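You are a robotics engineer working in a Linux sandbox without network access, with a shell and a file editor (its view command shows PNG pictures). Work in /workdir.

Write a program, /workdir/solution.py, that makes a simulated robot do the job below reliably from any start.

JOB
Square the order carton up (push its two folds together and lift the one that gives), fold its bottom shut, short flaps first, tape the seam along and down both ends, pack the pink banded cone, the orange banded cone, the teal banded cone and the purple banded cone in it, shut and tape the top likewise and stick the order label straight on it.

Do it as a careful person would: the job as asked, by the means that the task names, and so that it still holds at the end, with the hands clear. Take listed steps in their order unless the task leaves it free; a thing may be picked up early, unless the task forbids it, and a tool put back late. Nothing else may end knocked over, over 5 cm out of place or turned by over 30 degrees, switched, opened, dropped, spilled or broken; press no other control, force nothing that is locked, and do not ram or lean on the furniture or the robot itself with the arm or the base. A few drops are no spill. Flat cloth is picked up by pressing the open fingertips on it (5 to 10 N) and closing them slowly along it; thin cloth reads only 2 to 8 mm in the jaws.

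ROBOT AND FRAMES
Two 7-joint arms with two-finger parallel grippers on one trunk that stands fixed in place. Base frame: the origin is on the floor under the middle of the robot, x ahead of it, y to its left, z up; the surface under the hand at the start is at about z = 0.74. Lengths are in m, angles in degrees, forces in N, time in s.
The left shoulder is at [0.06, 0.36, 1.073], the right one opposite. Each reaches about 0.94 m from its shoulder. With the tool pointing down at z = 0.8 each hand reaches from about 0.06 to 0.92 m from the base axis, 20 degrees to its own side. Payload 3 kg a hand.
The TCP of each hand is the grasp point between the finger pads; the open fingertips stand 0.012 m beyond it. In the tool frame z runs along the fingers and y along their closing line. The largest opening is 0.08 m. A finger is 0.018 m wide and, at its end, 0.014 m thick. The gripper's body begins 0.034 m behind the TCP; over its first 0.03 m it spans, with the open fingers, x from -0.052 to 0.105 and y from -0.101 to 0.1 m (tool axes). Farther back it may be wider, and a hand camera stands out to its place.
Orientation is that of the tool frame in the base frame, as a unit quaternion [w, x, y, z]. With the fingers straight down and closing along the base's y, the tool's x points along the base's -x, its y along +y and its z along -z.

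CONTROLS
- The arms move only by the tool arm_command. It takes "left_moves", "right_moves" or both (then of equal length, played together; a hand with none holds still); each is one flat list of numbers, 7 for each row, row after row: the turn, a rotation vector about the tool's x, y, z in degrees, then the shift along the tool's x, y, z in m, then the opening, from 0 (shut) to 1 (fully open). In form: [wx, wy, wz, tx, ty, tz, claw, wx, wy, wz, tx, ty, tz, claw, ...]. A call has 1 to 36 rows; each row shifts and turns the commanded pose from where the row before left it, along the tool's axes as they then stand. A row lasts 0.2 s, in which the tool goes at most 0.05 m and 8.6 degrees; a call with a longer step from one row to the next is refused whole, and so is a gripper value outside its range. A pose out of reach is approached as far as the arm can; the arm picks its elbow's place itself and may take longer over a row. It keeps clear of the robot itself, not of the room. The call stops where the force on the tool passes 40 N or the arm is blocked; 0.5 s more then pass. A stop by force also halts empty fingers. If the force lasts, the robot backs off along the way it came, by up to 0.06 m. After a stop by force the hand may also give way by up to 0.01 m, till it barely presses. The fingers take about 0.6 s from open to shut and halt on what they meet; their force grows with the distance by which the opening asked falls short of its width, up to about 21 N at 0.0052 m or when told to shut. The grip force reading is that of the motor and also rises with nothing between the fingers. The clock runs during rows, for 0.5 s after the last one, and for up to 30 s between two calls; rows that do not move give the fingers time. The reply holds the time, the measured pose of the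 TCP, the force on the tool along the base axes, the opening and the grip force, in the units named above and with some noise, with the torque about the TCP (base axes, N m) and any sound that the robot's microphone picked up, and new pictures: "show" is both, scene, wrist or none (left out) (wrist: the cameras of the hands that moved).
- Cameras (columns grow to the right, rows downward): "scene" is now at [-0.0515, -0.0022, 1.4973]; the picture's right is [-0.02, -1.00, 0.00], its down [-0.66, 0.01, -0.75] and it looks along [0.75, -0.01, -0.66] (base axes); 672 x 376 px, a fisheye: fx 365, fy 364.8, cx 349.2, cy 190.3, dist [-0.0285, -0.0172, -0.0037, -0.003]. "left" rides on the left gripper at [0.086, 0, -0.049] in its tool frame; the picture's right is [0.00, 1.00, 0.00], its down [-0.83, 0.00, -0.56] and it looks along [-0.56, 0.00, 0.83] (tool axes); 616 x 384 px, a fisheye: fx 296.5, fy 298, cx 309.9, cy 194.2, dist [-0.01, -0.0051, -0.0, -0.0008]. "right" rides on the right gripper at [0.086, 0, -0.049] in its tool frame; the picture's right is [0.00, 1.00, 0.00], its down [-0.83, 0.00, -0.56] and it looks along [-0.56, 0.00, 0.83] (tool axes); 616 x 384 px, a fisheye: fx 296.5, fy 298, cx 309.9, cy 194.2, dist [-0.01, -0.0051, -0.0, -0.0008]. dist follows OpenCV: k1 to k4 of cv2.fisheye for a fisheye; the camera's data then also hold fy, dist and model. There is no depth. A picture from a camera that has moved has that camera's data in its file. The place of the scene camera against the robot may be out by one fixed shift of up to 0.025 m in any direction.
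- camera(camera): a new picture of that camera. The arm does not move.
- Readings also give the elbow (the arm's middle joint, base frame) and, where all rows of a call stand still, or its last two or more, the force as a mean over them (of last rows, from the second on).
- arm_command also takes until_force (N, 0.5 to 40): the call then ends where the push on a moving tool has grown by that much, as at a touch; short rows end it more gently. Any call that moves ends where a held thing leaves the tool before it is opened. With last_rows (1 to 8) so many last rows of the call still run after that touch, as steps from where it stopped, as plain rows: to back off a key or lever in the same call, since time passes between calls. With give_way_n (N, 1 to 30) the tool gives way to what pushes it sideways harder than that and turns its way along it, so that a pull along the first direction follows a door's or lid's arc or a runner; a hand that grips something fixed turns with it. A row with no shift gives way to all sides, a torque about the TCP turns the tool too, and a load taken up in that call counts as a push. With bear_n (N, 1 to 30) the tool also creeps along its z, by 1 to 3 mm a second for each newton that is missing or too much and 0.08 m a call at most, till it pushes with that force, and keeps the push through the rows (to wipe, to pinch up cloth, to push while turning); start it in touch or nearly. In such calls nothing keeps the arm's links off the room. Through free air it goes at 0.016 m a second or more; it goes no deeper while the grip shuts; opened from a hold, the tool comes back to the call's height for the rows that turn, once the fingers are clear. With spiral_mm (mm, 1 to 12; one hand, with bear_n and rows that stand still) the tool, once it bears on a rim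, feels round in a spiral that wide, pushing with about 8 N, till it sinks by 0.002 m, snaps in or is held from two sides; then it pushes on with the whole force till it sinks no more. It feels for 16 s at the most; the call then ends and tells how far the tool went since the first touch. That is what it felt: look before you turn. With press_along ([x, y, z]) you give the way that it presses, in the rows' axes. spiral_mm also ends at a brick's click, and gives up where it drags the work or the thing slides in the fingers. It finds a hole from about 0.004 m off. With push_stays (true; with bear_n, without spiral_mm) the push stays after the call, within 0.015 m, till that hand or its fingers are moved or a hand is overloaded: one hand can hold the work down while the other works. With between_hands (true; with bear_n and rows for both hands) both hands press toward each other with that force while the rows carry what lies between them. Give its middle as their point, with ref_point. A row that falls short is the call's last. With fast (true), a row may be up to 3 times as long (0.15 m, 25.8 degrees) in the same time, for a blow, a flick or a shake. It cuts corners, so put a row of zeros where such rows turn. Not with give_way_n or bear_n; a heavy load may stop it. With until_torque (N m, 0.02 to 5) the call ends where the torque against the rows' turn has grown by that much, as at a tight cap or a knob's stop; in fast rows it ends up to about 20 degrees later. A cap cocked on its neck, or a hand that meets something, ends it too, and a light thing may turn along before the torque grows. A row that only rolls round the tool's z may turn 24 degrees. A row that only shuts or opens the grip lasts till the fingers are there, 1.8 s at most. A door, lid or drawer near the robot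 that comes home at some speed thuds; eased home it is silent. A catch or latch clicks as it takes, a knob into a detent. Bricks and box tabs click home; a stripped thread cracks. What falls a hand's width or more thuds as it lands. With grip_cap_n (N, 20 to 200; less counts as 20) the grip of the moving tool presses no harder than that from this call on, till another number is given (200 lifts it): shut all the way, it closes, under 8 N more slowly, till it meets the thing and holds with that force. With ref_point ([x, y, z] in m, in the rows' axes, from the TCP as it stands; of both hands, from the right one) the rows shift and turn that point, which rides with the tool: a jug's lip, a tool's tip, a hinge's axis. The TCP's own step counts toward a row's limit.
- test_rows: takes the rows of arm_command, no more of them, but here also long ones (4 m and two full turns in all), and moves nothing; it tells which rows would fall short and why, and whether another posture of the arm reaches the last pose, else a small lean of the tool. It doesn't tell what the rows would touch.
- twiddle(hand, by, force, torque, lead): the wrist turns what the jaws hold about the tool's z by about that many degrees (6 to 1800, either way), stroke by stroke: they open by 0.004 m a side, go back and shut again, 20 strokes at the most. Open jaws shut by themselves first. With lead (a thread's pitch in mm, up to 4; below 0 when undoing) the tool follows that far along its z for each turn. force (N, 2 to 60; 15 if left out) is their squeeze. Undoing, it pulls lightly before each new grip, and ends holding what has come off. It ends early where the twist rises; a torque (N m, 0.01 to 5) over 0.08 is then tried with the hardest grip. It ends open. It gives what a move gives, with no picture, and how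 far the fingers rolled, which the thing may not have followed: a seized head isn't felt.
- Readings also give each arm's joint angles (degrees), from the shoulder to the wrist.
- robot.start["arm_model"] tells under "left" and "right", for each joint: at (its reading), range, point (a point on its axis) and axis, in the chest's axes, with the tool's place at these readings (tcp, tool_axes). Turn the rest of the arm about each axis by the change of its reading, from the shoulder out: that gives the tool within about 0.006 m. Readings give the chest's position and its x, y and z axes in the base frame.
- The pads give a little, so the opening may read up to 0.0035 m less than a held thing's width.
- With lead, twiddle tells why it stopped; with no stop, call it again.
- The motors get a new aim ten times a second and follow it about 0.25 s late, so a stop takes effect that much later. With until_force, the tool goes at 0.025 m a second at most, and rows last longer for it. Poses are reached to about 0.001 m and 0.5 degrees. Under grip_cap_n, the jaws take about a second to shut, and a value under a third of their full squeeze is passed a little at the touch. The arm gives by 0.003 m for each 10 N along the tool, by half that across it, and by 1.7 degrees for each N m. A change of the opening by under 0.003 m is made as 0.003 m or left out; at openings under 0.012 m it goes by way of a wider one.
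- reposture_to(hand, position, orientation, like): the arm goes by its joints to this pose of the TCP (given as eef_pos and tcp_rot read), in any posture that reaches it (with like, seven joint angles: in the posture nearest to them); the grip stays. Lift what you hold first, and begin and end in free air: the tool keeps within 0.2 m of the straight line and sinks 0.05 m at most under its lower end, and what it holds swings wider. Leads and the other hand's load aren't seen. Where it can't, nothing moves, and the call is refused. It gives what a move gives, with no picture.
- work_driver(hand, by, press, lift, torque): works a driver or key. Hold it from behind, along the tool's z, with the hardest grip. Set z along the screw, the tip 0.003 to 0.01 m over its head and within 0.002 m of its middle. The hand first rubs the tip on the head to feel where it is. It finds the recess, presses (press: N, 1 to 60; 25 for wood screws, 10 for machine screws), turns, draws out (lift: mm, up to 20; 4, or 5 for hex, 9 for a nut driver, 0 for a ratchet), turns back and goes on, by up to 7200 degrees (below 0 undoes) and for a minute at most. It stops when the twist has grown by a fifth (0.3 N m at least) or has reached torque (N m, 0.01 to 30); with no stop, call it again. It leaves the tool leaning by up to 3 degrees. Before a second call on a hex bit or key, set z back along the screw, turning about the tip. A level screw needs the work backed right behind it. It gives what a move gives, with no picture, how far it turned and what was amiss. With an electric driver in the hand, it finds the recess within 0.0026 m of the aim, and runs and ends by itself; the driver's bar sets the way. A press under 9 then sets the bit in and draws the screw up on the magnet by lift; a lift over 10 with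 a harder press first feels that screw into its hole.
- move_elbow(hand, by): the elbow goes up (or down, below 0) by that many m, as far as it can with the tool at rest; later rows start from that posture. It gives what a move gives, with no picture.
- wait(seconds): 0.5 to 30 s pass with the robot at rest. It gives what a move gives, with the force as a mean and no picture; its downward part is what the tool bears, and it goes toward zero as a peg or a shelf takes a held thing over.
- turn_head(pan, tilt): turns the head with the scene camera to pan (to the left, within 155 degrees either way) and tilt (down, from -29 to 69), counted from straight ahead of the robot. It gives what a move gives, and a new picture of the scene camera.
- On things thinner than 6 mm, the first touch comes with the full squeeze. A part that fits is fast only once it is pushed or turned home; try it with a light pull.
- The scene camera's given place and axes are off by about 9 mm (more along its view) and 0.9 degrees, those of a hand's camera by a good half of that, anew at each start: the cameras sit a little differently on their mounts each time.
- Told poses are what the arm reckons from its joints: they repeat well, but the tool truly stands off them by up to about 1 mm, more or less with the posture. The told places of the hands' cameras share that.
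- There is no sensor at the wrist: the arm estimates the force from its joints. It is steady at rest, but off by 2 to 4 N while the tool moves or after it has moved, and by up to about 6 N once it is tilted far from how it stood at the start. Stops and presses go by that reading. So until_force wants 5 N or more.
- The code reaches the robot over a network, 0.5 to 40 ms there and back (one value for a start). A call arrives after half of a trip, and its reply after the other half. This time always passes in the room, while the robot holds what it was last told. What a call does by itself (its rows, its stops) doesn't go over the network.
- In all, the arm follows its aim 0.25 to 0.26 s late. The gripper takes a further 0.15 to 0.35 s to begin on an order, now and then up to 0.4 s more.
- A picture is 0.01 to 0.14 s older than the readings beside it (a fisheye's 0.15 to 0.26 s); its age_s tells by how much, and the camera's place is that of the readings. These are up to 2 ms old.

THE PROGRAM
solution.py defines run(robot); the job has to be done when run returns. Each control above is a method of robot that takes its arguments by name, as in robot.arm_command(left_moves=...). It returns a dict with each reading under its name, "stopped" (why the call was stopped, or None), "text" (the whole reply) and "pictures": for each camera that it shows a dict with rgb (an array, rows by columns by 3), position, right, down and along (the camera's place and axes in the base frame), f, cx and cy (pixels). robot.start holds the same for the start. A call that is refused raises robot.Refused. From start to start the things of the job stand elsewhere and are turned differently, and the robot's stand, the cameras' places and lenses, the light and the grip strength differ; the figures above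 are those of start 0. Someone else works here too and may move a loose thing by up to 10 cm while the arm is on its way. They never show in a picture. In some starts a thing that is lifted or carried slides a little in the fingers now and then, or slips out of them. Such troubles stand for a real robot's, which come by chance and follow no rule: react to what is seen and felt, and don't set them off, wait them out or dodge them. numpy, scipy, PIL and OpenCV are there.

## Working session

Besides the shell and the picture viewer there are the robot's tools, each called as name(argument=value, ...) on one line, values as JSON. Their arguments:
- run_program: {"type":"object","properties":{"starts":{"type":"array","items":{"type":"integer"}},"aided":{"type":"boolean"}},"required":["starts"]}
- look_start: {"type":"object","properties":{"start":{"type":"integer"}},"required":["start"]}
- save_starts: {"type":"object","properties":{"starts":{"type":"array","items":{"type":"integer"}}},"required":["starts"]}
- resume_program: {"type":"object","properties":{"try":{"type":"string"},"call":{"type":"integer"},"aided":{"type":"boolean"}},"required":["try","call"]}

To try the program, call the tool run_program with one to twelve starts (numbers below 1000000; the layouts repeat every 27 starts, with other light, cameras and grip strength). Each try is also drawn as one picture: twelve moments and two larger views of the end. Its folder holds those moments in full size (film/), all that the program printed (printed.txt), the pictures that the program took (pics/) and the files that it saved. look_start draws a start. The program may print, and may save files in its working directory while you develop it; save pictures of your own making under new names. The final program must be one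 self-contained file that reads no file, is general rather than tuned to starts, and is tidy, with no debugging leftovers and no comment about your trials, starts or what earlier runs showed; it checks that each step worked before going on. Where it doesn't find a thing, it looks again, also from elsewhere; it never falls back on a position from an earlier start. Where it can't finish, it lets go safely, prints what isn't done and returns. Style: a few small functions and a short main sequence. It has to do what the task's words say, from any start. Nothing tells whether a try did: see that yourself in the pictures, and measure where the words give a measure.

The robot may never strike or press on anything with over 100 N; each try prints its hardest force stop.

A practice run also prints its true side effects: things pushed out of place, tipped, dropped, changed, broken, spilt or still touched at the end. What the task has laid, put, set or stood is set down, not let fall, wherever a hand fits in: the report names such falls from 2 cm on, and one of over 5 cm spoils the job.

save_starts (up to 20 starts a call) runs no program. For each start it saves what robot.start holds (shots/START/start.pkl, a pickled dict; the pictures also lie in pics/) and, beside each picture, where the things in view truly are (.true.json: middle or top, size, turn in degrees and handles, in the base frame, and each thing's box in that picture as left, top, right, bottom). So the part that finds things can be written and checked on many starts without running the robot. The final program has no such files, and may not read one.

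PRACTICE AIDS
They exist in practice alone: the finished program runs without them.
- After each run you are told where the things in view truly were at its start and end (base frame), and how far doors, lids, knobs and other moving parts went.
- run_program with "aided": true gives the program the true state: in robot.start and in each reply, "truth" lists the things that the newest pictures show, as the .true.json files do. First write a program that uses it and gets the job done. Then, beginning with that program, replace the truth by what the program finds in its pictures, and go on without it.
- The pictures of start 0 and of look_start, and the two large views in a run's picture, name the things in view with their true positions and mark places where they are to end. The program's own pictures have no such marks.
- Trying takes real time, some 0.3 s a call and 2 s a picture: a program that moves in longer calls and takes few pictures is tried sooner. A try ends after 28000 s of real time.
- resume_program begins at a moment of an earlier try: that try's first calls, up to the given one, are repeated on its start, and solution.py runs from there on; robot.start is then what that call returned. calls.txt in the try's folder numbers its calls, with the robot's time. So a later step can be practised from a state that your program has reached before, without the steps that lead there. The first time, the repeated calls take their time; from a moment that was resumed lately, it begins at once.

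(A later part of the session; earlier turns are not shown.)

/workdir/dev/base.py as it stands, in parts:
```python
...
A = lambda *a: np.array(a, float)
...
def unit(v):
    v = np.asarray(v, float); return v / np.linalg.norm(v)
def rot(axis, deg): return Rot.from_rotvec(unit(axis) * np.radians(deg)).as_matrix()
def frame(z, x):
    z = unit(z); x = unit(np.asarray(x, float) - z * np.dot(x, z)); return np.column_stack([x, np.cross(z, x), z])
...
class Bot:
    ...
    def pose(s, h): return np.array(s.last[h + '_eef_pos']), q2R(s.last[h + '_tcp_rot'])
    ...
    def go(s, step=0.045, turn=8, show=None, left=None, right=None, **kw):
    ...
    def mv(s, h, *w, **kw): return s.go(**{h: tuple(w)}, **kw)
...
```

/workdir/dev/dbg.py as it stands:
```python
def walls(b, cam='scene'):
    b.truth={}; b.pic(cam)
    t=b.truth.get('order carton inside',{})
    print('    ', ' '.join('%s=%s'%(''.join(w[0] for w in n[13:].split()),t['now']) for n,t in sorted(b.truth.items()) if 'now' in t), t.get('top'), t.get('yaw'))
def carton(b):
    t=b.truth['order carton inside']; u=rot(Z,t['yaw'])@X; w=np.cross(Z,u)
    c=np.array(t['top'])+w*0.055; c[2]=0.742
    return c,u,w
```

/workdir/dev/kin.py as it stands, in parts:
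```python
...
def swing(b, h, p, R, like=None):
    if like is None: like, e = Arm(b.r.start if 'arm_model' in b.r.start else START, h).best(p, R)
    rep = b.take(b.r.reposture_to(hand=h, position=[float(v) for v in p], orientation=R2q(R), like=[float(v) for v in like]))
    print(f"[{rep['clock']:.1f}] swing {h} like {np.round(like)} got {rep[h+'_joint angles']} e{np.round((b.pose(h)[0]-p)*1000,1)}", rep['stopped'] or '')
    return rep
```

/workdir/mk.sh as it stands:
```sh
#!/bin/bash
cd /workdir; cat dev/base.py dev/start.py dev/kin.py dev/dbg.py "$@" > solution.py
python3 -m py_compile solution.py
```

resume_program(try="013_start16", call=74, aided=true)

```text
start 16: the program ran to its end; ended at 118 s after 36 calls; force stops 3, the hardest at 50 N; side effects: none; picture: runs/015_start16/film.png
truly, at the start (base frame, m): pink banded cone middle [0.682, -0.276, 0.787], turned -107.0 degrees; order carton inside top [0.6, 0.175, 0.818], turned -90.0 degrees; orange banded cone middle [0.563, -0.308, 0.787], turned 139.0 degrees; teal banded cone middle [0.482, -0.264, 0.787], turned 120.0 degrees; purple banded cone middle [0.495, -0.177, 0.787], turned -10.0 degrees; order label middle [0.765, -0.175, 0.815], turned -90.0 degrees; order carton left wall middle [0.655, 0.205, 0.748], turned to 2.0 degrees (shut 90.0, open 0.0); order carton left bottom flap middle [0.56, 0.205, 0.748], turned to 0.0 degrees (shut 90.0, open 0.0); order carton front bottom flap middle [0.556, 0.175, 0.742], turned to 0.0 degrees (shut 90.0, open 0.0); order carton back wall middle [0.655, 0.025, 0.751], turned to 178.0 degrees (shut 90.0, open 0.0); order carton back bottom flap middle [0.556, 0.025, 0.751], turned to 0.0 degrees (shut 90.0, open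 0.0); order carton left top flap middle [0.75, 0.205, 0.748], turned to 0.0 degrees (shut 90.0, open 0.0); order carton front top flap middle [0.754, 0.175, 0.742], turned to 0.0 degrees (shut 90.0, open 0.0); order carton right wall middle [0.655, -0.005, 0.744], turned to 2.0 degrees (shut 90.0, open 0.0); order carton right bottom flap middle [0.56, -0.005, 0.744], turned to -0.0 degrees (shut 90.0, open 0.0); order carton back top flap middle [0.754, 0.025, 0.751], turned to 0.0 degrees (shut 90.0, open 0.0)
truly, at the end (base frame, m): order carton middle [0.485, 0.092, 0.876], turned -125.0 degrees; order carton inside top [0.548, 0.048, 0.931], turned -125.0 degrees; orange banded cone middle [0.563, -0.308, 0.787], turned 139.0 degrees; teal banded cone middle [0.482, -0.264, 0.787], turned 120.0 degrees; purple banded cone middle [0.495, -0.177, 0.787], turned -10.0 degrees; order label middle [0.765, -0.175, 0.815], turned -90.0 degrees; order carton right wall middle [0.492, -0.032, 0.876], turned to 96.8 degrees (shut 90.0, open 0.0); order carton left wall middle [0.613, 0.144, 0.876], turned to 96.8 degrees (shut 90.0, open 0.0); order carton right bottom flap middle [0.492, -0.032, 0.971], turned to -0.0 degrees (shut 90.0, open 0.0); order carton left bottom flap middle [0.613, 0.144, 0.971], turned to -0.0 degrees (shut 90.0, open 0.0); order carton back wall middle [0.62, 0.02, 0.876], turned to 83.2 degrees (shut 90.0, open 0.0); order carton front bottom flap middle [0.485, 0.092, 0.975], turned to 0.1 degrees (shut 90.0, open 0.0); order carton back bottom flap middle [0.621, 0.02, 0.975], turned to -0.5 degrees (shut 90.0, open 0.0); order carton right top flap middle [0.492, -0.031, 0.782], turned to 1.0 degrees (shut 90.0, open 0.0); order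 carton left top flap middle [0.614, 0.144, 0.782], turned to -1.1 degrees (shut 90.0, open 0.0); order carton front top flap middle [0.485, 0.092, 0.778], turned to 0.2 degrees (shut 90.0, open 0.0)
truly, parts that move: order carton left wall turns from 90 (shut) to 0 (open) degrees: 2 at the start, 2 to 135 on the way, 96.8 at the end; order carton left bottom flap turns from 90 (shut) to 0 (open) degrees: 0 at the start, 0 to 0 on the way, -0 at the end; order carton front bottom flap turns from 90 (shut) to 0 (open) degrees: 0 at the start, 0 to 0.1 on the way, 0.1 at the end; order carton back wall turns from 90 (shut) to 0 (open) degrees: 178 at the start, 45 to 178 on the way, 83.2 at the end; order carton back bottom flap turns from 90 (shut) to 0 (open) degrees: 0 at the start, -0.5 to 0 on the way, -0.5 at the end; order carton left top flap turns from 90 (shut) to 0 (open) degrees: 0 at the start, -1.1 to 0 on the way, -1.1 at the end; order carton front top flap turns from 90 (shut) to 0 (open) degrees: 0 at the start, 0 to 1.2 on the way, 0.2 at the end; order carton right wall turns from 90 (shut) to 0 (open) degrees: 2 at the start, 2 to 135 on the way, 96.8 at the end
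6 -0.6] a0.9 F[ 6.7 16.8  0.2] o0.0239 g1.6  
[105.0] r p[ 0.5551 -0.0361  0.9043] e[ 0.9 -7.7 -0.7] a0.3 F[-11.4 -15.2  -2.4] o0.0232 g2.5  
[106.1] l p[0.5554 0.1472 0.9047] e[ 4.7 26.8 -0.3] a2.5 F[ 4.   4.6 -0.9] o0.0236 g0.2 stopped in row 3 (left hand): the force on the tool passed its limit at 49 N (the readings are from after the  
[106.1] r p[ 0.5561 -0.0356  0.9043] e[  2.3 -24.8  -0.7] a0.3 F[-8.4 -1.3 -3.4] o0.0226 g0.3 stopped in row 3 (left hand): the force on the tool passed its limit at 49 N (the readings are from after the  
[-8.0, -1.3, -3.0] [3.9, 4.7, -0.2]
     bbf=-0.5 bw=45.0 fbf=0.1 lbf=-0.0 ltf=-1.1 lw=135.0 rbf=-0.0 rtf=1.0 rw=135.0 [0.535, 0.003, 0.931] -133.0
[108.9] l p[0.5492 0.203  0.9044] e[ 0.5 -0.5 -0.6] a0.2 F[ 4.4  0.7 -0.3] o0.0234 g0.0  
[108.9] r p[ 0.5559 -0.0925  0.905 ] e[0.1 1.3 0. ] a0.5 F[-8.3  0.3 -1.7] o0.0224 g0.1  
     bbf=-0.5 btf=0.4 bw=86.0 fbf=0.1 lbf=-0.0 ltf=-1.1 lw=94.0 rbf=-0.0 rtf=1.0 rw=94.0 [0.55, 0.051, 0.931] -124.0
[-8.3, 0.8, -1.9] [4.3, 0.6, -0.2]
[111.8] l p[0.5521 0.1464 0.905 ] e[1.9 8.3 0. ] a1.0 F[ 7.6 16.8 -0.1] o0.0239 g2.3  
[111.8] r p[ 0.5543 -0.0364  0.9049] e[ 0.1 -8.  -0.1] a0.5 F[-12.1 -14.7  -1.7] o0.0232 g2.3  
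[112.9] l p[0.5551 0.1471 0.9048] e[ 4.4 26.7 -0.2] a2.1 F[4.2 6.2 0.5] o0.0236 g0.9 stopped in row 3 (left hand): the force on the tool passed its limit at 46 N (the readings are from after the  
[112.9] r p[ 0.5561 -0.0356  0.9047] e[  2.3 -24.8  -0.3] a0.8 F[-8.4 -4.  -2.9] o0.0226 g0.3 stopped in row 3 (left hand): the force on the tool passed its limit at 46 N (the readings are from after the  
[114.1] l p[0.56   0.1476 0.9047] e[ 9.  42.5 -0.3] a3.6 F[4.  4.5 1.2] o0.0236 g0.7 stopped in row 4 (left hand): the force on the tool passed its limit at 50 N (the readings are from after the  
[114.1] r p[ 0.5576 -0.0344  0.905 ] e[  4.2 -38.9   0. ] a0.5 F[-9.2 -2.8 -3.9] o0.0228 g1.0 stopped in row 4 (left hand): the force on the tool passed its limit at 50 N (the readings are from after the  
[-9.7, -2.6, -3.0] [3.7, 5.4, 0.4]
     bbf=-0.5 bw=45.0 fbf=0.1 lbf=-0.0 ltf=-1.1 lw=135.0 rbf=-0.0 rtf=1.0 rw=135.0 [0.537, 0.005, 0.931] -135.0
[116.9] l p[0.549  0.2001 0.9047] e[ 0.3 -0.4 -0.3] a0.3 F[ 3.4  0.8 -0.2] o0.0234 g0.1  
[116.9] r p[ 0.5548 -0.0904  0.9049] e[-0.9  0.4 -0.1] a0.7 F[-8.5  0.7 -3.2] o0.0224 g0.1  
     bbf=-0.5 bw=83.2 fbf=0.1 ftf=0.2 lbf=-0.0 ltf=-1.1 lw=96.8 rbf=-0.0 rtf=1.0 rw=96.8 [0.548, 0.048, 0.931] -125.0
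[-8.6, 0.6, -3.3] [3.5, 0.7, -0.3]
```

```bash
cd /workdir && head -42 runs/015_start16/printed.txt | cut -c1-150; cat runs/015_start16/calls.txt | tail -36 | tr '\n' ';'
```

```text
[0.5482 0.2244 0.905 ] [ 0.5563 -0.1148  0.905 ] [ 0.0238 -0.9997  0.    ]
[79.1] swing left like [-20.   7.  -0. 128.  69.  94.  42.] got [-20.4, 6.8, 0.6, 128.4, 68.4, 93.8, 42.1] e[-0.3  0.2  0.1] 
[84.6] swing right like [ -6.   6.  -0. 129.  76.  86.  44.] got [-8.4, 6.7, 2.5, 129.2, 76.4, 86.4, 43.9] e[ 0.4 -0.1 -0.4] 
[-20.4, 6.8, 0.6, 128.5, 68.5, 93.8, 42.0] [-8.4, 6.7, 2.5, 129.2, 76.4, 86.4, 43.9]
[85.9] l p[0.5475 0.2651 0.9056] e[ 0.3 -0.1  0.6] a0.3 F[2.4 0.8 1. ] o0.0243 g0.2  
[85.9] r p[ 0.5562 -0.1558  0.9052] e[-1.  -0.2  0.2] a0.1 F[-7.3  0.6 -2.5] o0.0241 g0.0  
[-15.7, 24.0, 4.3, 128.9, 74.5, 82.7, 27.0] [-1.6, 24.9, 3.9, 127.4, 84.0, 77.7, 28.4]
[88.0] l p[0.5493 0.2097 0.9045] e[ 0.7  4.4 -0.5] a0.6 F[ 4.9 11.8  0. ] o0.0274 g16.3  
[88.0] r p[ 0.5578 -0.1008  0.9044] e[ 2.  -5.2 -0.6] a0.3 F[-9.9 -9.2 -2.2] o0.027 g13.4  
[89.6] l p[0.5498 0.2071 0.9046] e[ 1.2  2.5 -0.4] a0.7 F[ 4.2 14.6  0.9] o0.0293 g19.0  
[89.6] r p[ 0.5558 -0.0971  0.9047] e[ 0.  -2.1 -0.3] a0.1 F[ -9.4 -13.5  -4.5] o0.0287 g18.0  
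[91.1] l p[0.5472 0.1916 0.9045] e[-1.6 -5.5 -0.5] a1.1 F[2.8 2.8 0.6] o0.0222 g2.8 stopped in row 2 (left hand): the held thing left the tool; the co
[91.1] r p[ 0.5551 -0.0819  0.9057] e[-0.5  5.6  0.7] a0.3 F[-8.4 -0.5 -3.7] o0.0238 g4.0 stopped in row 2 (left hand): the held thing left the tool; 
[91.8] l p[0.5494 0.1864 0.9048] e[ 0.3  0.6 -0.2] a0.3 F[4.3 3.9 0.3] o0.0253 g0.3  
[91.8] r p[ 0.5552 -0.0766  0.905 ] e[-0.1 -0.4  0. ] a0.3 F[-9.5 -1.6 -2.5] o0.0236 g3.0  
[-10.0, -1.9, -1.6] [4.3, 4.0, 0.0]
     bbf=-0.5 bw=84.4 fbf=0.1 ftf=0.6 lbf=-0.0 ltf=-1.1 lw=95.6 rbf=-0.0 rtf=1.0 rw=95.6 [0.548, 0.05, 0.931] -125.0
[94.7] l p[0.5485 0.2038 0.9055] e[-0.2 -0.5  0.5] a0.4 F[3.1 1.7 0.7] o0.0236 g1.1  
[94.7] r p[ 0.5555 -0.0941  0.9051] e[-0.3  0.6  0.1] a0.2 F[-8.8  1.2 -2.5] o0.0226 g0.9  
     bbf=-0.5 btf=0.4 bw=104.7 fbf=0.1 ftf=0.6 lbf=-0.0 ltf=-1.1 lw=75.3 rbf=-0.0 rtf=1.0 rw=75.3 None None
[-9.0, 1.1, -2.5] [3.1, 1.7, 0.7]
[96.7] l p[0.549  0.1863 0.9053] e[-0.1  0.5  0.3] a0.3 F[2.2 4.4 2.9] o0.0239 g2.4  
[96.7] r p[ 0.5553 -0.0766  0.9051] e[-0.  -0.4  0.1] a0.2 F[-7.3 -2.4 -1.9] o0.0234 g2.3  
[97.6] l p[0.5494 0.1717 0.9049] e[-0.   0.  -0.1] a0.2 F[4.4 4.3 0.7] o0.0234 g0.0  
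[97.6] r p[ 0.5556 -0.0621  0.9048] e[ 0.6 -0.  -0.2] a0.3 F[-10.   -1.1  -3. ] o0.0226 g0.0  
[98.5] l p[0.5497 0.1544 0.9049] e[-0.1 -1.1 -0.1] a0.5 F[3.5 3.6 0. ] o0.0234 g0.3  
[98.5] r p[ 0.5544 -0.0457  0.905 ] e[-0.2  0.2  0. ] a0.6 F[-9.9  0.  -2.2] o0.0226 g0.3  
[-9.7, 0.4, -2.3] [3.1, 3.3, 0.1]
     bbf=-0.5 bw=52.7 fbf=0.1 lbf=-0.0 ltf=-1.1 lw=127.3 rbf=-0.0 rtf=1.0 rw=127.3 [0.534, 0.011, 0.931] -131.0
[101.3] l p[0.5489 0.2063 0.9048] e[ 0.3 -0.3 -0.2] a0.5 F[ 3.9 -0.5 -0.1] o0.0234 g0.1  
[101.3] r p[ 0.5557 -0.0967  0.9047] e[-0.1  0.3 -0.3] a0.4 F[-9.1  2.9 -2.8] o0.0224 g0.0  
     bbf=-0.5 btf=0.4 bw=96.0 fbf=0.1 lbf=-0.0 ltf=-1.1 lw=84.0 rbf=-0.0 rtf=1.0 rw=84.0 [0.556, 0.062, 0.931] -121.0
[-9.1, 2.8, -2.6] [3.9, -0.4, 0.0]
[104.1] l p[0.5504 0.1562 0.9047] e[ 0.6  0.7 -0.3] a0.3 F[2.3 4.  0.3] o0.0234 g0.3  
[104.1] r p[ 0.5545 -0.0457  0.9047] e[-0.1  0.2 -0.3] a0.4 F[-9.4 -0.8 -3.2] o0.0226 g0.4  
[105.0] l p[0.5528 0.1467 0.9044] e[ 2.6  8.6 -0.6] a0.9 F[ 6.7 16.8  0.2] o0.0239 g1.6  
[105.0] r p[ 0.5551 -0.0361  0.9043] e[ 0.9 -7.7 -0.7] a0.3 F[-11.4 -15.2  -2.4] o0.0232 g2.5  
[106.1] l p[0.5554 0.1472 0.9047] e[ 4.7 26.8 -0.3] a2.5 F[ 4.   4.6 -0.9] o0.0236 g0.2 stopped in row 3 (left hand): the force on the tool passed its
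[106.1] r p[ 0.5561 -0.0356  0.9043] e[  2.3 -24.8  -0.7] a0.3 F[-8.4 -1.3 -3.4] o0.0226 g0.3 stopped in row 3 (left hand): the force on the tool pass
[-8.0, -1.3, -3.0] [3.9, 4.7, -0.2]
     bbf=-0.5 bw=45.0 fbf=0.1 lbf=-0.0 ltf=-1.1 lw=135.0 rbf=-0.0 rtf=1.0 rw=135.0 [0.535, 0.003, 0.931] -133.0
[108.9] l p[0.5492 0.203  0.9044] e[ 0.5 -0.5 -0.6] a0.2 F[ 4.4  0.7 -0.3] o0.0234 g0.0  
75 79.1 s reposture_to;76 84.6 s reposture_to;77 85.9 s arm_command;78 88.0 s arm_command;79 89.6 s arm_command;80 91.1 s arm_command;81 91.8 s arm_command;82 92.9 s wait;83 92.9 s camera;84 94.7 s arm_command;85 94.7 s camera;86 95.7 s wait;87 96.7 s arm_command;88 97.6 s arm_command;89 98.5 s arm_command;90 99.5 s wait;91 99.6 s camera;92 101.3 s arm_command;93 101.3 s camera;94 102.3 s wait;95 104.1 s arm_command;96 105.0 s arm_command;97 106.1 s arm_command;98 107.1 s wait;99 107.1 s camera;100 108.9 s arm_command;101 108.9 s camera;102 109.9 s wait;103 111.8 s arm_command;104 112.9 s arm_command;105 114.1 s arm_command;106 115.1 s wait;107 115.2 s camera;108 116.9 s arm_command;109 116.9 s camera;110 118.0 s wait;
```

```bash
cd /workdir && cat >> dev/dbg.py <<'EOF'
def tilt(d,deg): return frame(unit(d)*np.cos(np.radians(deg))-Z*np.sin(np.radians(deg)),Z)
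def tip(p,R,c=None):
    return (np.asarray(p)-.012*R[:,2],R) if c is None else (np.asarray(p)-.012*R[:,2],R,c)
def sd(a): return np.sin(np.radians(a))
def cd(a): return np.cos(np.radians(a))
def boxf(b,h=.197):
    walls(b); t=b.truth['order carton inside']; u=rot(Z,t['yaw'])@X
    s=u*np.sign(u[0]); c=np.array(t['top']); c[2]=.74+h
    return c,s,np.cross(Z,s)
def qs(b): print('     q',b.last['left_joint angles'],b.last['right_joint angles'])
EOF
cat > dev/e7.py <<'EOF'
def run(robot):
    b = Bot(robot)
    m=A(.552,.055,.905); e=unit(A(.0238,-1,0))
    RL,RR=tilt(e,12),tilt(-e,12)
    def at(t,o,back=0):
        d=np.sqrt(.21**2+.15**2+2*.21*.15*cd(t))/2+.002-o/2/np.tan(np.radians(t/2))+.012+back
        return dict(left=(m-e*d,RL,o/.08),right=(m+e*d,RR,o/.08))
    b.go(**at(80,.008,.01)); b.go(**at(80,.008,.01)); 
    b.go(**at(126,.008),step=.01); walls(b)
    b.go(**at(80,.008,.01),step=.01); walls(b)
    b.go(left=(m-e*.25+Z*.15,),right=(m+e*.25+Z*.15,))
    c,s,t=boxf(b); u=rot(Z,b.truth['order carton inside']['yaw'])@X; w=np.cross(Z,u)
    R=frame(-Z,u); g=c+w*.075+Z*.058
    swing(b,'right',g+Z*.09,R); b.mv('right',None,None,.7); b.mv('right',g,R); b.mv('right',None,None,0)
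    Q=rot(Z,-180-b.truth['order carton inside']['yaw']); c2=A(.62,.08,c[2])
    b.mv('right',g+Z*.012); b.mv('right',c2+Q@(g-c)+Z*.012,Q@R,step=.02,turn=5); walls(b); b.mv('right',c2+Q@(g-c),step=.005); b.mv('right',None,None,.5)
    b.mv('right',b.pose('right')[0]+Z*.08); qs(b)
    RL=frame(-Z*cd(15)-Y*sd(15),Y); RR=frame(-Z*cd(15)+Y*sd(15),-Y)
    swing(b,'right',A(.62,-.15,1.12),RR); swing(b,'left',A(.62,.3,1.12),RL)
    c,s,t=boxf(b)
    def sp(a,r=.06,dz=0):
        o=t*(.073+r*sd(a)-.011*cd(a))+Z*(r*cd(a)+.004*sd(a)+dz)
        return tip(c+o,RL,1),tip(c+o*A(-1,-1,1),RR,1)
    l,r=sp(0,dz=.05); b.go(left=l,right=r,show='both'); qs(b)
    l,r=sp(0); b.go(left=l,right=r,step=.02)
    P=[sp(a) for a in range(10,111,10)]
    b.go(left=[p[0] for p in P],right=[p[1] for p in P],step=.02); walls(b)
    l,r=sp(110,dz=.12); b.go(left=l,right=r,step=.02); walls(b)
EOF
./mk.sh dev/e7.py
```

```text
(no output)
```

resume_program(try="015_start16", call=93, aided=true)

```text
start 16: the program crashed; ended at 109 s after 8 calls; force stops 0; side effects: none; picture: runs/016_start16/film.png
truly, at the start (base frame, m): pink banded cone middle [0.682, -0.276, 0.787], turned -107.0 degrees; order carton inside top [0.6, 0.175, 0.818], turned -90.0 degrees; orange banded cone middle [0.563, -0.308, 0.787], turned 139.0 degrees; teal banded cone middle [0.482, -0.264, 0.787], turned 120.0 degrees; purple banded cone middle [0.495, -0.177, 0.787], turned -10.0 degrees; order label middle [0.765, -0.175, 0.815], turned -90.0 degrees; order carton left wall middle [0.655, 0.205, 0.748], turned to 2.0 degrees (shut 90.0, open 0.0); order carton left bottom flap middle [0.56, 0.205, 0.748], turned to 0.0 degrees (shut 90.0, open 0.0); order carton front bottom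 flap middle [0.556, 0.175, 0.742], turned to 0.0 degrees (shut 90.0, open 0.0); order carton back wall middle [0.655, 0.025, 0.751], turned to 178.0 degrees (shut 90.0, open 0.0); order carton back bottom flap middle [0.556, 0.025, 0.751], turned to 0.0 degrees (shut 90.0, open 0.0); order carton left top flap middle [0.75, 0.205, 0.748], turned to 0.0 degrees (shut 90.0, open 0.0); order carton front top flap middle [0.754, 0.175, 0.742], turned to 0.0 degrees (shut 90.0, open 0.0); order carton right wall middle [0.655, -0.005, 0.744], turned to 2.0 degrees (shut 90.0, open 0.0); order carton right bottom flap middle [0.56, -0.005, 0.744], turned to -0.0 degrees (shut 90.0, open 0.0); order carton back top flap middle [0.754, 0.025, 0.751], turned to 0.0 degrees (shut 90.0, open 0.0)
truly, at the end (base frame, m): order carton middle [0.489, 0.1, 0.876], turned -121.0 degrees; pink banded cone middle [0.682, -0.276, 0.787], turned -107.0 degrees; order carton inside top [0.554, 0.06, 0.931], turned -121.0 degrees; orange banded cone middle [0.563, -0.308, 0.787], turned 139.0 degrees; teal banded cone middle [0.482, -0.264, 0.787], turned 120.0 degrees; purple banded cone middle [0.495, -0.177, 0.787], turned -10.0 degrees; order label middle [0.765, -0.175, 0.815], turned -90.0 degrees; order carton right bottom flap middle [0.496, -0.035, 0.971], turned to -0.0 degrees (shut 90.0, open 0.0); order carton left bottom flap middle [0.607, 0.147, 0.971], turned to -0.0 degrees (shut 90.0, open 0.0); order carton back bottom flap middle [0.615, 0.012, 0.975], turned to -0.5 degrees (shut 90.0, open 0.0); order carton front bottom flap middle [0.489, 0.1, 0.975], turned to 0.1 degrees (shut 90.0, open 0.0); order carton left wall middle [0.607, 0.147, 0.876], turned to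 86.5 degrees (shut 90.0, open 0.0); order carton right wall middle [0.496, -0.035, 0.876], turned to 86.5 degrees (shut 90.0, open 0.0); order carton back wall middle [0.615, 0.012, 0.876], turned to 93.4 degrees (shut 90.0, open 0.0); order carton left top flap middle [0.608, 0.148, 0.782], turned to -1.1 degrees (shut 90.0, open 0.0); order carton right top flap middle [0.497, -0.035, 0.782], turned to 1.0 degrees (shut 90.0, open 0.0)
truly, parts that move: order carton left wall turns from 90 (shut) to 0 (open) degrees: 2 at the start, 2 to 129.7 on the way, 86.5 at the end; order carton left bottom flap turns from 90 (shut) to 0 (open) degrees: 0 at the start, 0 to 0 on the way, -0 at the end; order carton front bottom flap turns from 90 (shut) to 0 (open) degrees: 0 at the start, 0 to 0.1 on the way, 0.1 at the end; order carton back wall turns from 90 (shut) to 0 (open) degrees: 178 at the start, 50.3 to 178 on the way, 93.4 at the end; order carton back bottom flap turns from 90 (shut) to 0 (open) degrees: 0 at the start, -0.5 to 0 on the way, -0.5 at the end; order carton left top flap turns from 90 (shut) to 0 (open) degrees: 0 at the start, -1.1 to 0 on the way, -1.1 at the end; order carton front top flap turns from 90 (shut) to 0 (open) degrees: 0 at the start, 0 to 1.2 on the way, 0.3 at the end; order carton right wall turns from 90 (shut) to 0 (open) degrees: 2 at the start, 2 to 129.7 on the way, 86.5 at the end
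[102.6] l p[0.5488 0.2136 0.9048] e[ 0.6  0.2 -0.2] a0.2 F[3.8 1.6 1.4] o0.0086 g0.1  
[102.6] r p[ 0.5557 -0.1034  0.9054] e[-0.1  0.   0.4] a0.2 F[-6.9  0.3 -4. ] o0.007 g0.0  
[103.3] l p[0.5479 0.2138 0.9048] e[-0.3  0.4 -0.2] a0.2 F[3.9 1.6 1.2] o0.0086 g0.1  
[103.3] r p[ 0.5557 -0.1034  0.9054] e[-0.1  0.   0.4] a0.2 F[-7.   0.3 -4.1] o0.007 g0.1  
[105.3] l p[0.5498 0.1532 0.9047] e[ 0.1  0.3 -0.3] a0.2 F[3.3 3.4 0.9] o0.0087 g0.0  
[105.3] r p[ 0.5544 -0.043   0.905 ] e[ 0.1 -0.1  0. ] a0.5 F[-7.3 -0.3 -3.7] o0.007 g0.1  
     bbf=-0.5 bw=50.3 fbf=0.1 lbf=-0.0 ltf=-1.1 lw=129.7 rbf=-0.0 rtf=1.0 rw=129.7 [0.532, 0.009, 0.931] -132.0
[107.2] l p[0.548  0.213  0.9047] e[-0.2 -0.4 -0.3] a0.2 F[3.6 0.4 0.6] o0.0086 g0.1  
[107.2] r p[ 0.5557 -0.1035  0.9051] e[-0.1 -0.1  0.1] a0.4 F[-9.   0.8 -3.8] o0.007 g0.2  
     bbf=-0.5 bw=93.4 fbf=0.1 ftf=0.3 lbf=-0.0 ltf=-1.1 lw=86.5 rbf=-0.0 rtf=1.0 rw=86.5 None None
[109.3] l p[0.5469 0.3054 1.0544] e[ 0.8  0.5 -0.6] a0.1 F[3.8 1.1 0.4] o0.0086 g0.1  
[109.3] r p[ 0.5588 -0.1939  1.055 ] e[0.9 1.  0. ] a0.4 F[-8.   0.2 -1.8] o0.007 g0.0  
     bbf=-0.5 bw=93.4 fbf=0.1 lbf=-0.0 ltf=-1.1 lw=86.5 rbf=-0.0 rtf=1.0 rw=86.5 None None
Traceback (most recent call last):
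  File "solution.py", line 138, in run
    c,s,t=boxf(b); u=rot(Z,b.truth['order carton inside']['yaw'])@X; w=np.cross(Z,u)
          ~~~~^^^
  File "solution.py", line 123, in boxf
    walls(b); t=b.truth['order carton inside']; u=rot(Z,t['yaw'])@X
                ~~~~~~~^^^^^^^^^^^^^^^^^^^^^^^
KeyError: 'order carton inside'
```

```bash
cd /workdir && python3 - <<'EOF'
s=open('dev/dbg.py').read()
i=s.index('def boxf'); j=s.index('def qs')
s=s[:i]+'''def boxf(b,h=.197):
    walls(b); P={}; s=None
    for k in ('left','right','front','back'):
        for n,t in b.truth.items():
            if n.startswith('order carton '+k):
                P[k]=np.array(t['centre'] if 'wall' in n else t['pivot'])
                if k in ('front','back') and 'flap' in n: s=unit(t['axis'])
    if 'left' in P and 'right' in P: c=(P['left']+P['right'])/2; s=unit((P['left']-P['right'])*A(1,1,0))
    else: c=(P['front']+P['back'])/2
    s=s*np.sign(s[0]); c[2]=.74+h; print('     box',c,np.degrees(np.arctan2(s[1],s[0])).round(1))
    return c,s,np.cross(Z,s)
'''+s[j:]
open('dev/dbg.py','w').write(s)
s=open('dev/e7.py').read()
s=s.replace("b.go(**at(80,.008,.01)); b.go(**at(80,.008,.01)); \n    b.go(**at(126,.008),step=.01)","b.go(**at(130,.008),step=.01)")
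s=s.replace("u=rot(Z,b.truth['order carton inside']['yaw'])@X;","u=-s;").replace("rot(Z,-180-b.truth['order carton inside']['yaw'])","rot(Z,-np.degrees(np.arctan2(s[1],s[0])))")
open('dev/e7.py','w').write(s)
EOF
./mk.sh dev/e7.py; cat runs/016_start16/calls.txt | tail -9 | tr '\n' ';'
```

```text
93 101.3 s camera;94 102.6 s arm_command;95 103.3 s arm_command;96 105.3 s arm_command;97 105.3 s camera;98 107.2 s arm_command;99 107.2 s camera;100 109.3 s arm_command;101 109.4 s camera;
```

resume_program(try="016_start16", call=95, aided=true)

```text
start 16: the program ran to its end; ended at 137 s after 25 calls; force stops 0; side effects: none; picture: runs/017_start16/film.png
truly, at the start (base frame, m): pink banded cone middle [0.682, -0.276, 0.787], turned -107.0 degrees; order carton inside top [0.6, 0.175, 0.818], turned -90.0 degrees; orange banded cone middle [0.563, -0.308, 0.787], turned 139.0 degrees; teal banded cone middle [0.482, -0.264, 0.787], turned 120.0 degrees; purple banded cone middle [0.495, -0.177, 0.787], turned -10.0 degrees; order label middle [0.765, -0.175, 0.815], turned -90.0 degrees; order carton left wall middle [0.655, 0.205, 0.748], turned to 2.0 degrees (shut 90.0, open 0.0); order carton left bottom flap middle [0.56, 0.205, 0.748], turned to 0.0 degrees (shut 90.0, open 0.0); order carton front bottom flap middle [0.556, 0.175, 0.742], turned to 0.0 degrees (shut 90.0, open 0.0); order carton back wall middle [0.655, 0.025, 0.751], turned to 178.0 degrees (shut 90.0, open 0.0); order carton back bottom flap middle [0.556, 0.025, 0.751], turned to 0.0 degrees (shut 90.0, open 0.0); order carton left top flap middle [0.75, 0.205, 0.748], turned to 0.0 degrees (shut 90.0, open 0.0); order carton front top flap middle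 [0.754, 0.175, 0.742], turned to 0.0 degrees (shut 90.0, open 0.0); order carton right wall middle [0.655, -0.005, 0.744], turned to 2.0 degrees (shut 90.0, open 0.0); order carton right bottom flap middle [0.56, -0.005, 0.744], turned to -0.0 degrees (shut 90.0, open 0.0); order carton back top flap middle [0.754, 0.025, 0.751], turned to 0.0 degrees (shut 90.0, open 0.0)
truly, at the end (base frame, m): order carton middle [0.644, 0.157, 0.876], turned 180.0 degrees; pink banded cone middle [0.682, -0.276, 0.787], turned -107.0 degrees; order carton inside top [0.643, 0.081, 0.931], turned 180.0 degrees; orange banded cone middle [0.563, -0.308, 0.787], turned 139.0 degrees; teal banded cone middle [0.482, -0.264, 0.787], turned 120.0 degrees; purple banded cone middle [0.495, -0.177, 0.787], turned -10.0 degrees; order label middle [0.765, -0.175, 0.815], turned -90.0 degrees; order carton back bottom flap middle [0.616, -0.024, 0.96], turned to -53.0 degrees (shut 90.0, open 0.0); order carton front bottom flap middle [0.644, 0.188, 0.96], turned to -53.4 degrees (shut 90.0, open 0.0); order carton back wall middle [0.617, 0.006, 0.876], turned to 100.1 degrees (shut 90.0, open 0.0); order carton left bottom flap middle [0.737, 0.081, 0.971], turned to -0.0 degrees (shut 90.0, open 0.0); order carton right bottom flap middle [0.523, 0.083, 0.971], turned to -0.0 degrees (shut 90.0, open 0.0); order carton left wall middle [0.737, 0.081, 0.876], turned to 79.9 degrees (shut 90.0, open 0.0); order carton right wall middle [0.523, 0.083, 0.876], turned to 79.9 degrees (shut 90.0, open 0.0); order carton back top flap middle [0.617, 0.006, 0.778], turned to 0.3 degrees (shut 90.0, open 0.0); order carton front top flap middle [0.644, 0.157, 0.778], turned to 0.6 degrees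 (shut 90.0, open 0.0)
truly, parts that move: order carton left wall turns from 90 (shut) to 0 (open) degrees: 2 at the start, 2 to 133.5 on the way, 79.9 at the end; order carton left bottom flap turns from 90 (shut) to 0 (open) degrees: 0 at the start, 0 to 0 on the way, -0 at the end; order carton front bottom flap turns from 90 (shut) to 0 (open) degrees: 0 at the start, -106.8 to 0.1 on the way, -53.4 at the end; order carton back wall turns from 90 (shut) to 0 (open) degrees: 178 at the start, 46.5 to 178 on the way, 100.1 at the end; order carton back bottom flap turns from 90 (shut) to 0 (open) degrees: 0 at the start, -106.1 to 0 on the way, -53 at the end; order carton left top flap turns from 90 (shut) to 0 (open) degrees: 0 at the start, -1.1 to 0 on the way, -1.1 at the end; order carton front top flap turns from 90 (shut) to 0 (open) degrees: 0 at the start, 0 to 0.9 on the way, 0.6 at the end; order carton right wall turns from 90 (shut) to 0 (open) degrees: 2 at the start, 2 to 133.5 on the way, 79.9 at the end
e None
     box [0.551 0.056 0.937] 58.4
[111.2] swing right like [ 34.  21.   0.  87.   0.  71. -24.] got [34.2, 21.7, 0.0, 86.8, 0.0, 71.8, -24.3] e[0.1 0.7 0.3] 
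[112.8] r p[0.6151 0.0172 1.0853] e[ 0.1 -0.2  0. ] a0.0 F[0.1 0.5 1.1] o0.056 g0.1  
[113.9] r p[0.6147 0.0161 0.9955] e[-0.2 -0.6  0.5] a0.4 F[ 0.1  1.1 -0.2] o0.056 g0.1  
[115.2] r p[0.6148 0.0161 0.9947] e[ 0.1  0.  -0.8] a0.2 F[-0.5  1.1  0.1] o0.0032 g29.5  
[115.9] r p[0.6144 0.0172 1.0065] e[-0.5  0.5 -0.5] a0.2 F[-0.1  0.9 -1.8] o0.0032 g30.1  
[118.9] r p[0.6205 0.0049 1.0063] e[ 0.5 -0.1 -0.7] a0.3 F[-0.8  1.1 -1.9] o0.0032 g29.9  
     bbf=-3.9 btf=0.3 bw=100.2 fbf=0.1 lbf=-0.0 lw=79.8 rbf=-0.0 rtf=1.0 rw=79.8 [0.643, 0.08, 0.937] -180.0
[120.0] r p[0.6199 0.005  0.9953] e[-0.1 -0.   0.3] a0.5 F[-0.5 -1.4  1.3] o0.0032 g29.6  
[121.2] r p[0.62   0.0049 0.9952] e[ 0.1 -0.1 -0.1] a0.0 F[-1.  -1.1  2.4] o0.0403 g0.1  
[122.1] r p[0.62   0.0045 1.0758] e[ 0.  -0.4  0.6] a0.1 F[-0.9 -0.8  0.4] o0.0403 g0.0  
     q [-19.5, 6.0, 2.1, 129.8, 70.3, 92.1, 42.2] [39.0, 21.4, -7.1, 88.9, 2.5, 70.0, 31.7]
[125.5] swing right like [ 17.   4.   0. 107.  16.  65. -80.] got [18.9, 4.6, -2.4, 107.2, 16.1, 64.9, -80.1] e[ 0.5  0.1 -0.3] 
[129.4] swing left like [  2.   1.  -0. 111.  16.  68. -94.] got [-9.2, 0.5, 10.8, 111.4, 16.2, 68.4, -94.3] e[ 0.1 -0.3  0.1] 
     bbf=-0.3 bw=100.7 fbf=0.1 ftf=0.9 lbf=-0.0 lw=79.3 rbf=-0.0 rw=79.3 [0.645, 0.08, 0.931] -180.0
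     box [0.6305 0.081  0.937 ] 0.0
[131.6] l p[0.6297 0.1464 1.0581] e[-0.8  0.3 -0.5] a0.2 F[ 0.8 -0.9  1.8] o0.08 g0.1  
[131.6] r p[0.6312 0.0149 1.0597] e[ 0.7 -1.   1.1] a0.4 F[-2.1  1.8 -0.9] o0.08 g0.1  
     q [0.1, 9.4, 17.8, 110.6, 13.7, 56.9, -79.7] [27.1, 20.1, 4.0, 95.6, 13.5, 57.1, -65.6]
[132.9] l p[0.6306 0.1462 1.0087] e[0.1 0.1 0.1] a0.2 F[ 1.6 -0.8  1.6] o0.08 g0.0  
[132.9] r p[0.6301 0.0162 1.0082] e[-0.4  0.3 -0.4] a0.2 F[-1.9 -1.1  0.3] o0.08 g0.1  
[135.7] l p[0.6309 0.2176 0.9341] e[0.4 0.4 2.3] a0.2 F[ 0.5 -2.1  6.3] o0.08 g0.0  
[135.7] r p[ 0.6306 -0.0544  0.9346] e[0.1 0.8 2.8] a0.6 F[-3.5  1.5  6.2] o0.0798 g0.1  
     bbf=-106.1 btf=0.2 bw=99.7 fbf=-106.8 ftf=0.8 lbf=-0.0 lw=80.3 rbf=-0.0 rw=80.3 [0.643, 0.081, 0.931] 179.0
[137.4] l p[0.6298 0.2172 1.0492] e[-0.7 -0.  -2.6] a0.3 F[ 1.1 -0.8  0.5] o0.08 g0.0  
[137.4] r p[ 0.6305 -0.0557  1.0484] e[-0.  -0.5 -3.4] a0.6 F[-0.4  0.4 -0.5] o0.08 g0.0  
     bbf=-53.0 btf=0.3 bw=100.1 fbf=-53.4 ftf=0.6 lbf=-0.0 lw=79.9 rbf=-0.0 rw=79.9 [0.643, 0.081, 0.931] 180.0
```

```bash
cd /workdir && head -12 runs/017_start16/printed.txt | grep lw; tail -2 runs/017_start16/calls.txt; cat > dev/e8.py <<'EOF'
def run(robot):
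    b = Bot(robot)
    b.go(left=(A(.62,.36,1.12),),right=(A(.62,-.1,1.12),))
    c,s,t=boxf(b)
    RR=frame(-Z,-t)
    for sg in (1,-1):
        d=s*sg
        def at(a,r,dz=0): return tip(c+d*(.105-r*sd(a)+.002*cd(a)-.04)+Z*(-.004+r*cd(a)+.002*sd(a)+dz),RR,1)
        p=at(0,.06,.05); b.mv('right',p[0]+d*.012,RR,1); p=at(0,.06); b.mv('right',p[0]+d*.012,RR,1)
        b.go(right=[at(a,.062-.012*min(1,a/45)) for a in range(0,106,15)],step=.02); boxf(b)
        b.mv('right',b.pose('right')[0]+Z*.12); boxf(b)
    b.mv('right',A(.62,-.2,1.12))
    RL,RR=tilt(-t,48),tilt(t,48)
    swing(b,'left',c+t*.2+Z*.1,RL); swing(b,'right',c-t*.2+Z*.1,RR); c,s,t=boxf(b)
    def lf(a,r=.055,o=0):
        v=t*(.075-r*sd(a)+(.009+o)*cd(a))+Z*(r*cd(a)+(.009+o)*sd(a))
        return tip(c+v,RL,1),tip(c+v*A(-1,-1,1),RR,1)
    b.go(left=tip(c+t*.16+Z*.01,RL,1),right=tip(c-t*.16+Z*.01,RR,1)); qs(b)
    for aa in ((-60,-45,-30,-15,0),(10,),(20,),(30,),(45,),(60,75,88)):
        P=[lf(a) for a in aa]; b.go(left=[p[0] for p in P],right=[p[1] for p in P],step=.02); boxf(b)
EOF
./mk.sh dev/e8.py
```

```text
     bbf=-0.5 bw=46.5 fbf=0.1 lbf=-0.0 ltf=-1.1 lw=133.5 rbf=-0.0 rtf=1.0 rw=133.5 [0.532, 0.005, 0.931] -132.0
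     bbf=-0.5 btf=0.3 bw=91.5 fbf=0.1 ftf=0.3 lbf=-0.0 ltf=-1.1 lw=88.5 rbf=-0.0 rtf=1.0 rw=88.5 None None
     bbf=-0.5 bw=91.5 fbf=0.1 lbf=-0.0 ltf=-1.1 lw=88.5 rbf=-0.0 rtf=1.0 rw=88.5 None None
119 137.4 s arm_command
120 137.4 s camera
```

resume_program(try="017_start16", call=120, aided=true)

```text
start 16: the program ran to its end; ended at 174 s after 31 calls; force stops 1, the hardest at 49 N; side effects: order carton back bottom is still touched; order carton front bottom is still touched; picture: runs/018_start16/film.png
truly, at the start (base frame, m): pink banded cone middle [0.682, -0.276, 0.787], turned -107.0 degrees; order carton inside top [0.6, 0.175, 0.818], turned -90.0 degrees; orange banded cone middle [0.563, -0.308, 0.787], turned 139.0 degrees; teal banded cone middle [0.482, -0.264, 0.787], turned 120.0 degrees; purple banded cone middle [0.495, -0.177, 0.787], turned -10.0 degrees; order label middle [0.765, -0.175, 0.815], turned -90.0 degrees; order carton left wall middle [0.655, 0.205, 0.748], turned to 2.0 degrees (shut 90.0, open 0.0); order carton left bottom flap middle [0.56, 0.205, 0.748], turned to 0.0 degrees (shut 90.0, open 0.0); order carton front bottom flap middle [0.556, 0.175, 0.742], turned to 0.0 degrees (shut 90.0, open 0.0); order carton back wall middle [0.655, 0.025, 0.751], turned to 178.0 degrees (shut 90.0, open 0.0); order carton back bottom flap middle [0.556, 0.025, 0.751], turned to 0.0 degrees (shut 90.0, open 0.0); order carton left top flap middle [0.75, 0.205, 0.748], turned to 0.0 degrees (shut 90.0, open 0.0); order carton front top flap middle [0.754, 0.175, 0.742], turned to 0.0 degrees (shut 90.0, open 0.0); order carton right wall middle [0.655, -0.005, 0.744], turned to 2.0 degrees (shut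 90.0, open 0.0); order carton right bottom flap middle [0.56, -0.005, 0.744], turned to -0.0 degrees (shut 90.0, open 0.0); order carton back top flap middle [0.754, 0.025, 0.751], turned to 0.0 degrees (shut 90.0, open 0.0)
truly, at the end (base frame, m): order carton middle [0.607, 0.075, 0.876], turned 180.0 degrees; pink banded cone middle [0.682, -0.276, 0.787], turned -107.0 degrees; order carton inside top [0.606, 0.008, 0.942], turned 180.0 degrees; orange banded cone middle [0.563, -0.308, 0.787], turned 139.0 degrees; teal banded cone middle [0.482, -0.264, 0.787], turned 120.0 degrees; purple banded cone middle [0.495, -0.177, 0.787], turned -10.0 degrees; order label middle [0.765, -0.175, 0.815], turned -90.0 degrees; order carton front bottom flap middle [0.606, 0.11, 0.965], turned to -33.0 degrees (shut 90.0, open 0.0); order carton left bottom flap middle [0.636, 0.088, 0.97], turned to 7.5 degrees (shut 90.0, open 0.0); order carton left wall middle [0.637, 0.069, 0.878], turned to 2.0 degrees (shut 90.0, open 0.0); order carton back bottom flap middle [0.456, 0.063, 0.971], turned to -30.3 degrees (shut 90.0, open 0.0); order carton back wall middle [0.457, 0.068, 0.876], turned to 178.0 degrees (shut 90.0, open 0.0); order carton right bottom flap middle [0.426, 0.092, 0.968], turned to -4.0 degrees (shut 90.0, open 0.0); order carton front top flap middle [0.608, 0.06, 0.779], turned to -0.0 degrees (shut 90.0, open 0.0); order carton left top flap middle [0.638, 0.053, 0.784], turned to -1.0 degrees (shut 90.0, open 0.0); order carton right wall middle [0.427, 0.074, 0.875], turned to 2.0 degrees (shut 90.0, open 0.0)
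truly, parts that move: order carton left wall turns from 90 (shut) to 0 (open) degrees: 2 at the start, 2 to 133.5 on the way, 2 at the end; order carton left bottom flap turns from 90 (shut) to 0 (open) degrees: 0 at the start, 0 to 29.1 on the way, 7.5 at the end; order carton front bottom flap turns from 90 (shut) to 0 (open) degrees: 0 at the start, -106.8 to 0.1 on the way, -33 at the end; order carton back wall turns from 90 (shut) to 0 (open) degrees: 178 at the start, 46.5 to 178 on the way, 178 at the end; order carton back bottom flap turns from 90 (shut) to 0 (open) degrees: 0 at the start, -106.1 to 0 on the way, -30.3 at the end; order carton left top flap turns from 90 (shut) to 0 (open) degrees: 0 at the start, -1.1 to 0 on the way, -1 at the end; order carton front top flap turns from 90 (shut) to 0 (open) degrees: 0 at the start, 0 to 3.2 on the way, -0 at the end; order carton right wall turns from 90 (shut) to 0 (open) degrees: 2 at the start, 2 to 133.5 on the way, 2 at the end
5.4, 45.5, 66.8, 62.7] e[0.4 0.2 0.4] 
[166.5] swing right like [ 14.  11.   0. 116.  52.  55.  73.] got [18.4, 10.6, -4.2, 115.5, 53.1, 55.1, 72.5] e[-0.2 -0.4  0.1] 
     bbf=-52.7 btf=-1.2 bw=99.9 fbf=-53.0 ftf=1.3 lbf=7.5 lw=80.1 rbf=-4.0 [0.599, 0.085, 0.931] -178.0
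     box [0.5865 0.0855 0.937 ] 1.9
[167.7] l p[0.5804 0.2529 0.9559] e[-0.9 -0.5 -0. ] a0.4 F[2.  1.  0.4] o0.08 g0.1  
[167.7] r p[ 0.5915 -0.0818  0.9554] e[-0.2  0.6 -0.5] a0.3 F[-3.3 -0.7 -0.6] o0.08 g0.0  
     q [-5.5, 8.9, 6.6, 129.0, 52.7, 55.5, 54.4] [17.3, 14.4, 3.4, 122.5, 61.2, 44.2, 64.7]
[169.4] l p[0.5843 0.1777 1.0009] e[ 0.5  0.2 -0. ] a0.4 F[2.  0.6 0.8] o0.08 g0.1  
[169.4] r p[ 0.5899 -0.007   1.0016] e[ 0.7 -0.5  0.7] a0.5 F[-4.4  0.5 -0.8] o0.08 g0.1  
     bbf=-36.8 btf=-1.1 bw=123.9 fbf=-33.6 ftf=1.2 lbf=7.5 lw=56.1 rbf=-4.0 rw=56.1 [0.601, 0.067, 0.978] 179.0
     box [0.5595 0.074  0.937 ] -1.1
[170.2] l p[0.5843 0.1679 1.0023] e[0.2 0.1 0.7] a0.3 F[2.9 0.6 0.9] o0.08 g0.1  
[170.2] r p[0.5889 0.0033 1.0016] e[ 0.   0.1 -0. ] a0.3 F[-5.2 -0.2 -2.2] o0.08 g0.0  
     bbf=-36.8 bw=135.8 fbf=-33.1 ftf=1.2 lbf=7.5 ltf=-1.0 lw=44.2 rbf=-4.0 rw=44.2 [0.602, 0.057, 0.98] 179.0
     box [0.5485 0.0705 0.937 ] -3.0
[170.9] l p[0.5842 0.1586 1.0008] e[-0.3  0.5  0.1] a0.4 F[3.4 1.1 0.5] o0.08 g0.2  
[170.9] r p[0.5881 0.013  1.0014] e[-0.4  0.1  0.7] a0.6 F[-3.5 -1.1 -2. ] o0.08 g0.1  
     bbf=-36.8 bw=147.2 fbf=-33.4 ftf=1.2 lbf=7.5 ltf=-1.0 lw=32.8 rbf=-4.0 rw=32.8 [0.603, 0.048, 0.977] 180.0
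     box [0.54   0.0735 0.937 ] -2.4
[171.7] l p[0.5843 0.1481 0.9974] e[-0.5 -0.7 -0.6] a0.4 F[2.5 0.3 1.1] o0.08 g0.0  
[171.7] r p[0.5882 0.0223 0.9976] e[-0.   0.1 -0.4] a0.4 F[-5.5 -0.3 -1.5] o0.08 g0.0  
     bbf=-36.8 bw=155.5 fbf=-33.4 ftf=1.2 lbf=7.5 ltf=-1.0 lw=24.5 rbf=-4.0 rw=24.5 [0.602, 0.037, 0.975] 180.0
     box [0.535  0.0725 0.937 ] -3.0
[172.5] l p[0.5857 0.1364 0.9911] e[ 0.5  0.4 -0.1] a0.4 F[1.6 0.3 0.8] o0.08 g0.2  
[172.5] r p[0.588  0.0349 0.9914] e[ 0.2 -0.1  0.2] a0.5 F[-3.9  0.  -0.2] o0.08 g0.0  
     bbf=-36.8 btf=-1.1 bw=166.5 fbf=-33.6 ftf=1.2 lbf=7.5 ltf=-1.0 lw=13.5 rbf=-4.0 rw=13.5 None None
     box [0.53   0.0755 0.937 ] -3.0
[173.6] l p[0.5881 0.12   0.9588] e[2.2 6.1 2. ] a2.2 F[ 2.5 15.   3.9] o0.08 g0.1  
[173.6] r p[0.5904 0.0509 0.9581] e[ 3.3 -6.2  1.3] a2.1 F[ -3.7 -13.4   0.9] o0.08 g0.1  
     bbf=-30.3 bw=178.0 fbf=-32.9 ftf=-0.0 lbf=7.5 ltf=-1.0 lw=2.0 rbf=-4.0 rw=2.0 [0.606, 0.008, 0.942] 180.0
     box [0.5325 0.067  0.937 ] -3.8
```

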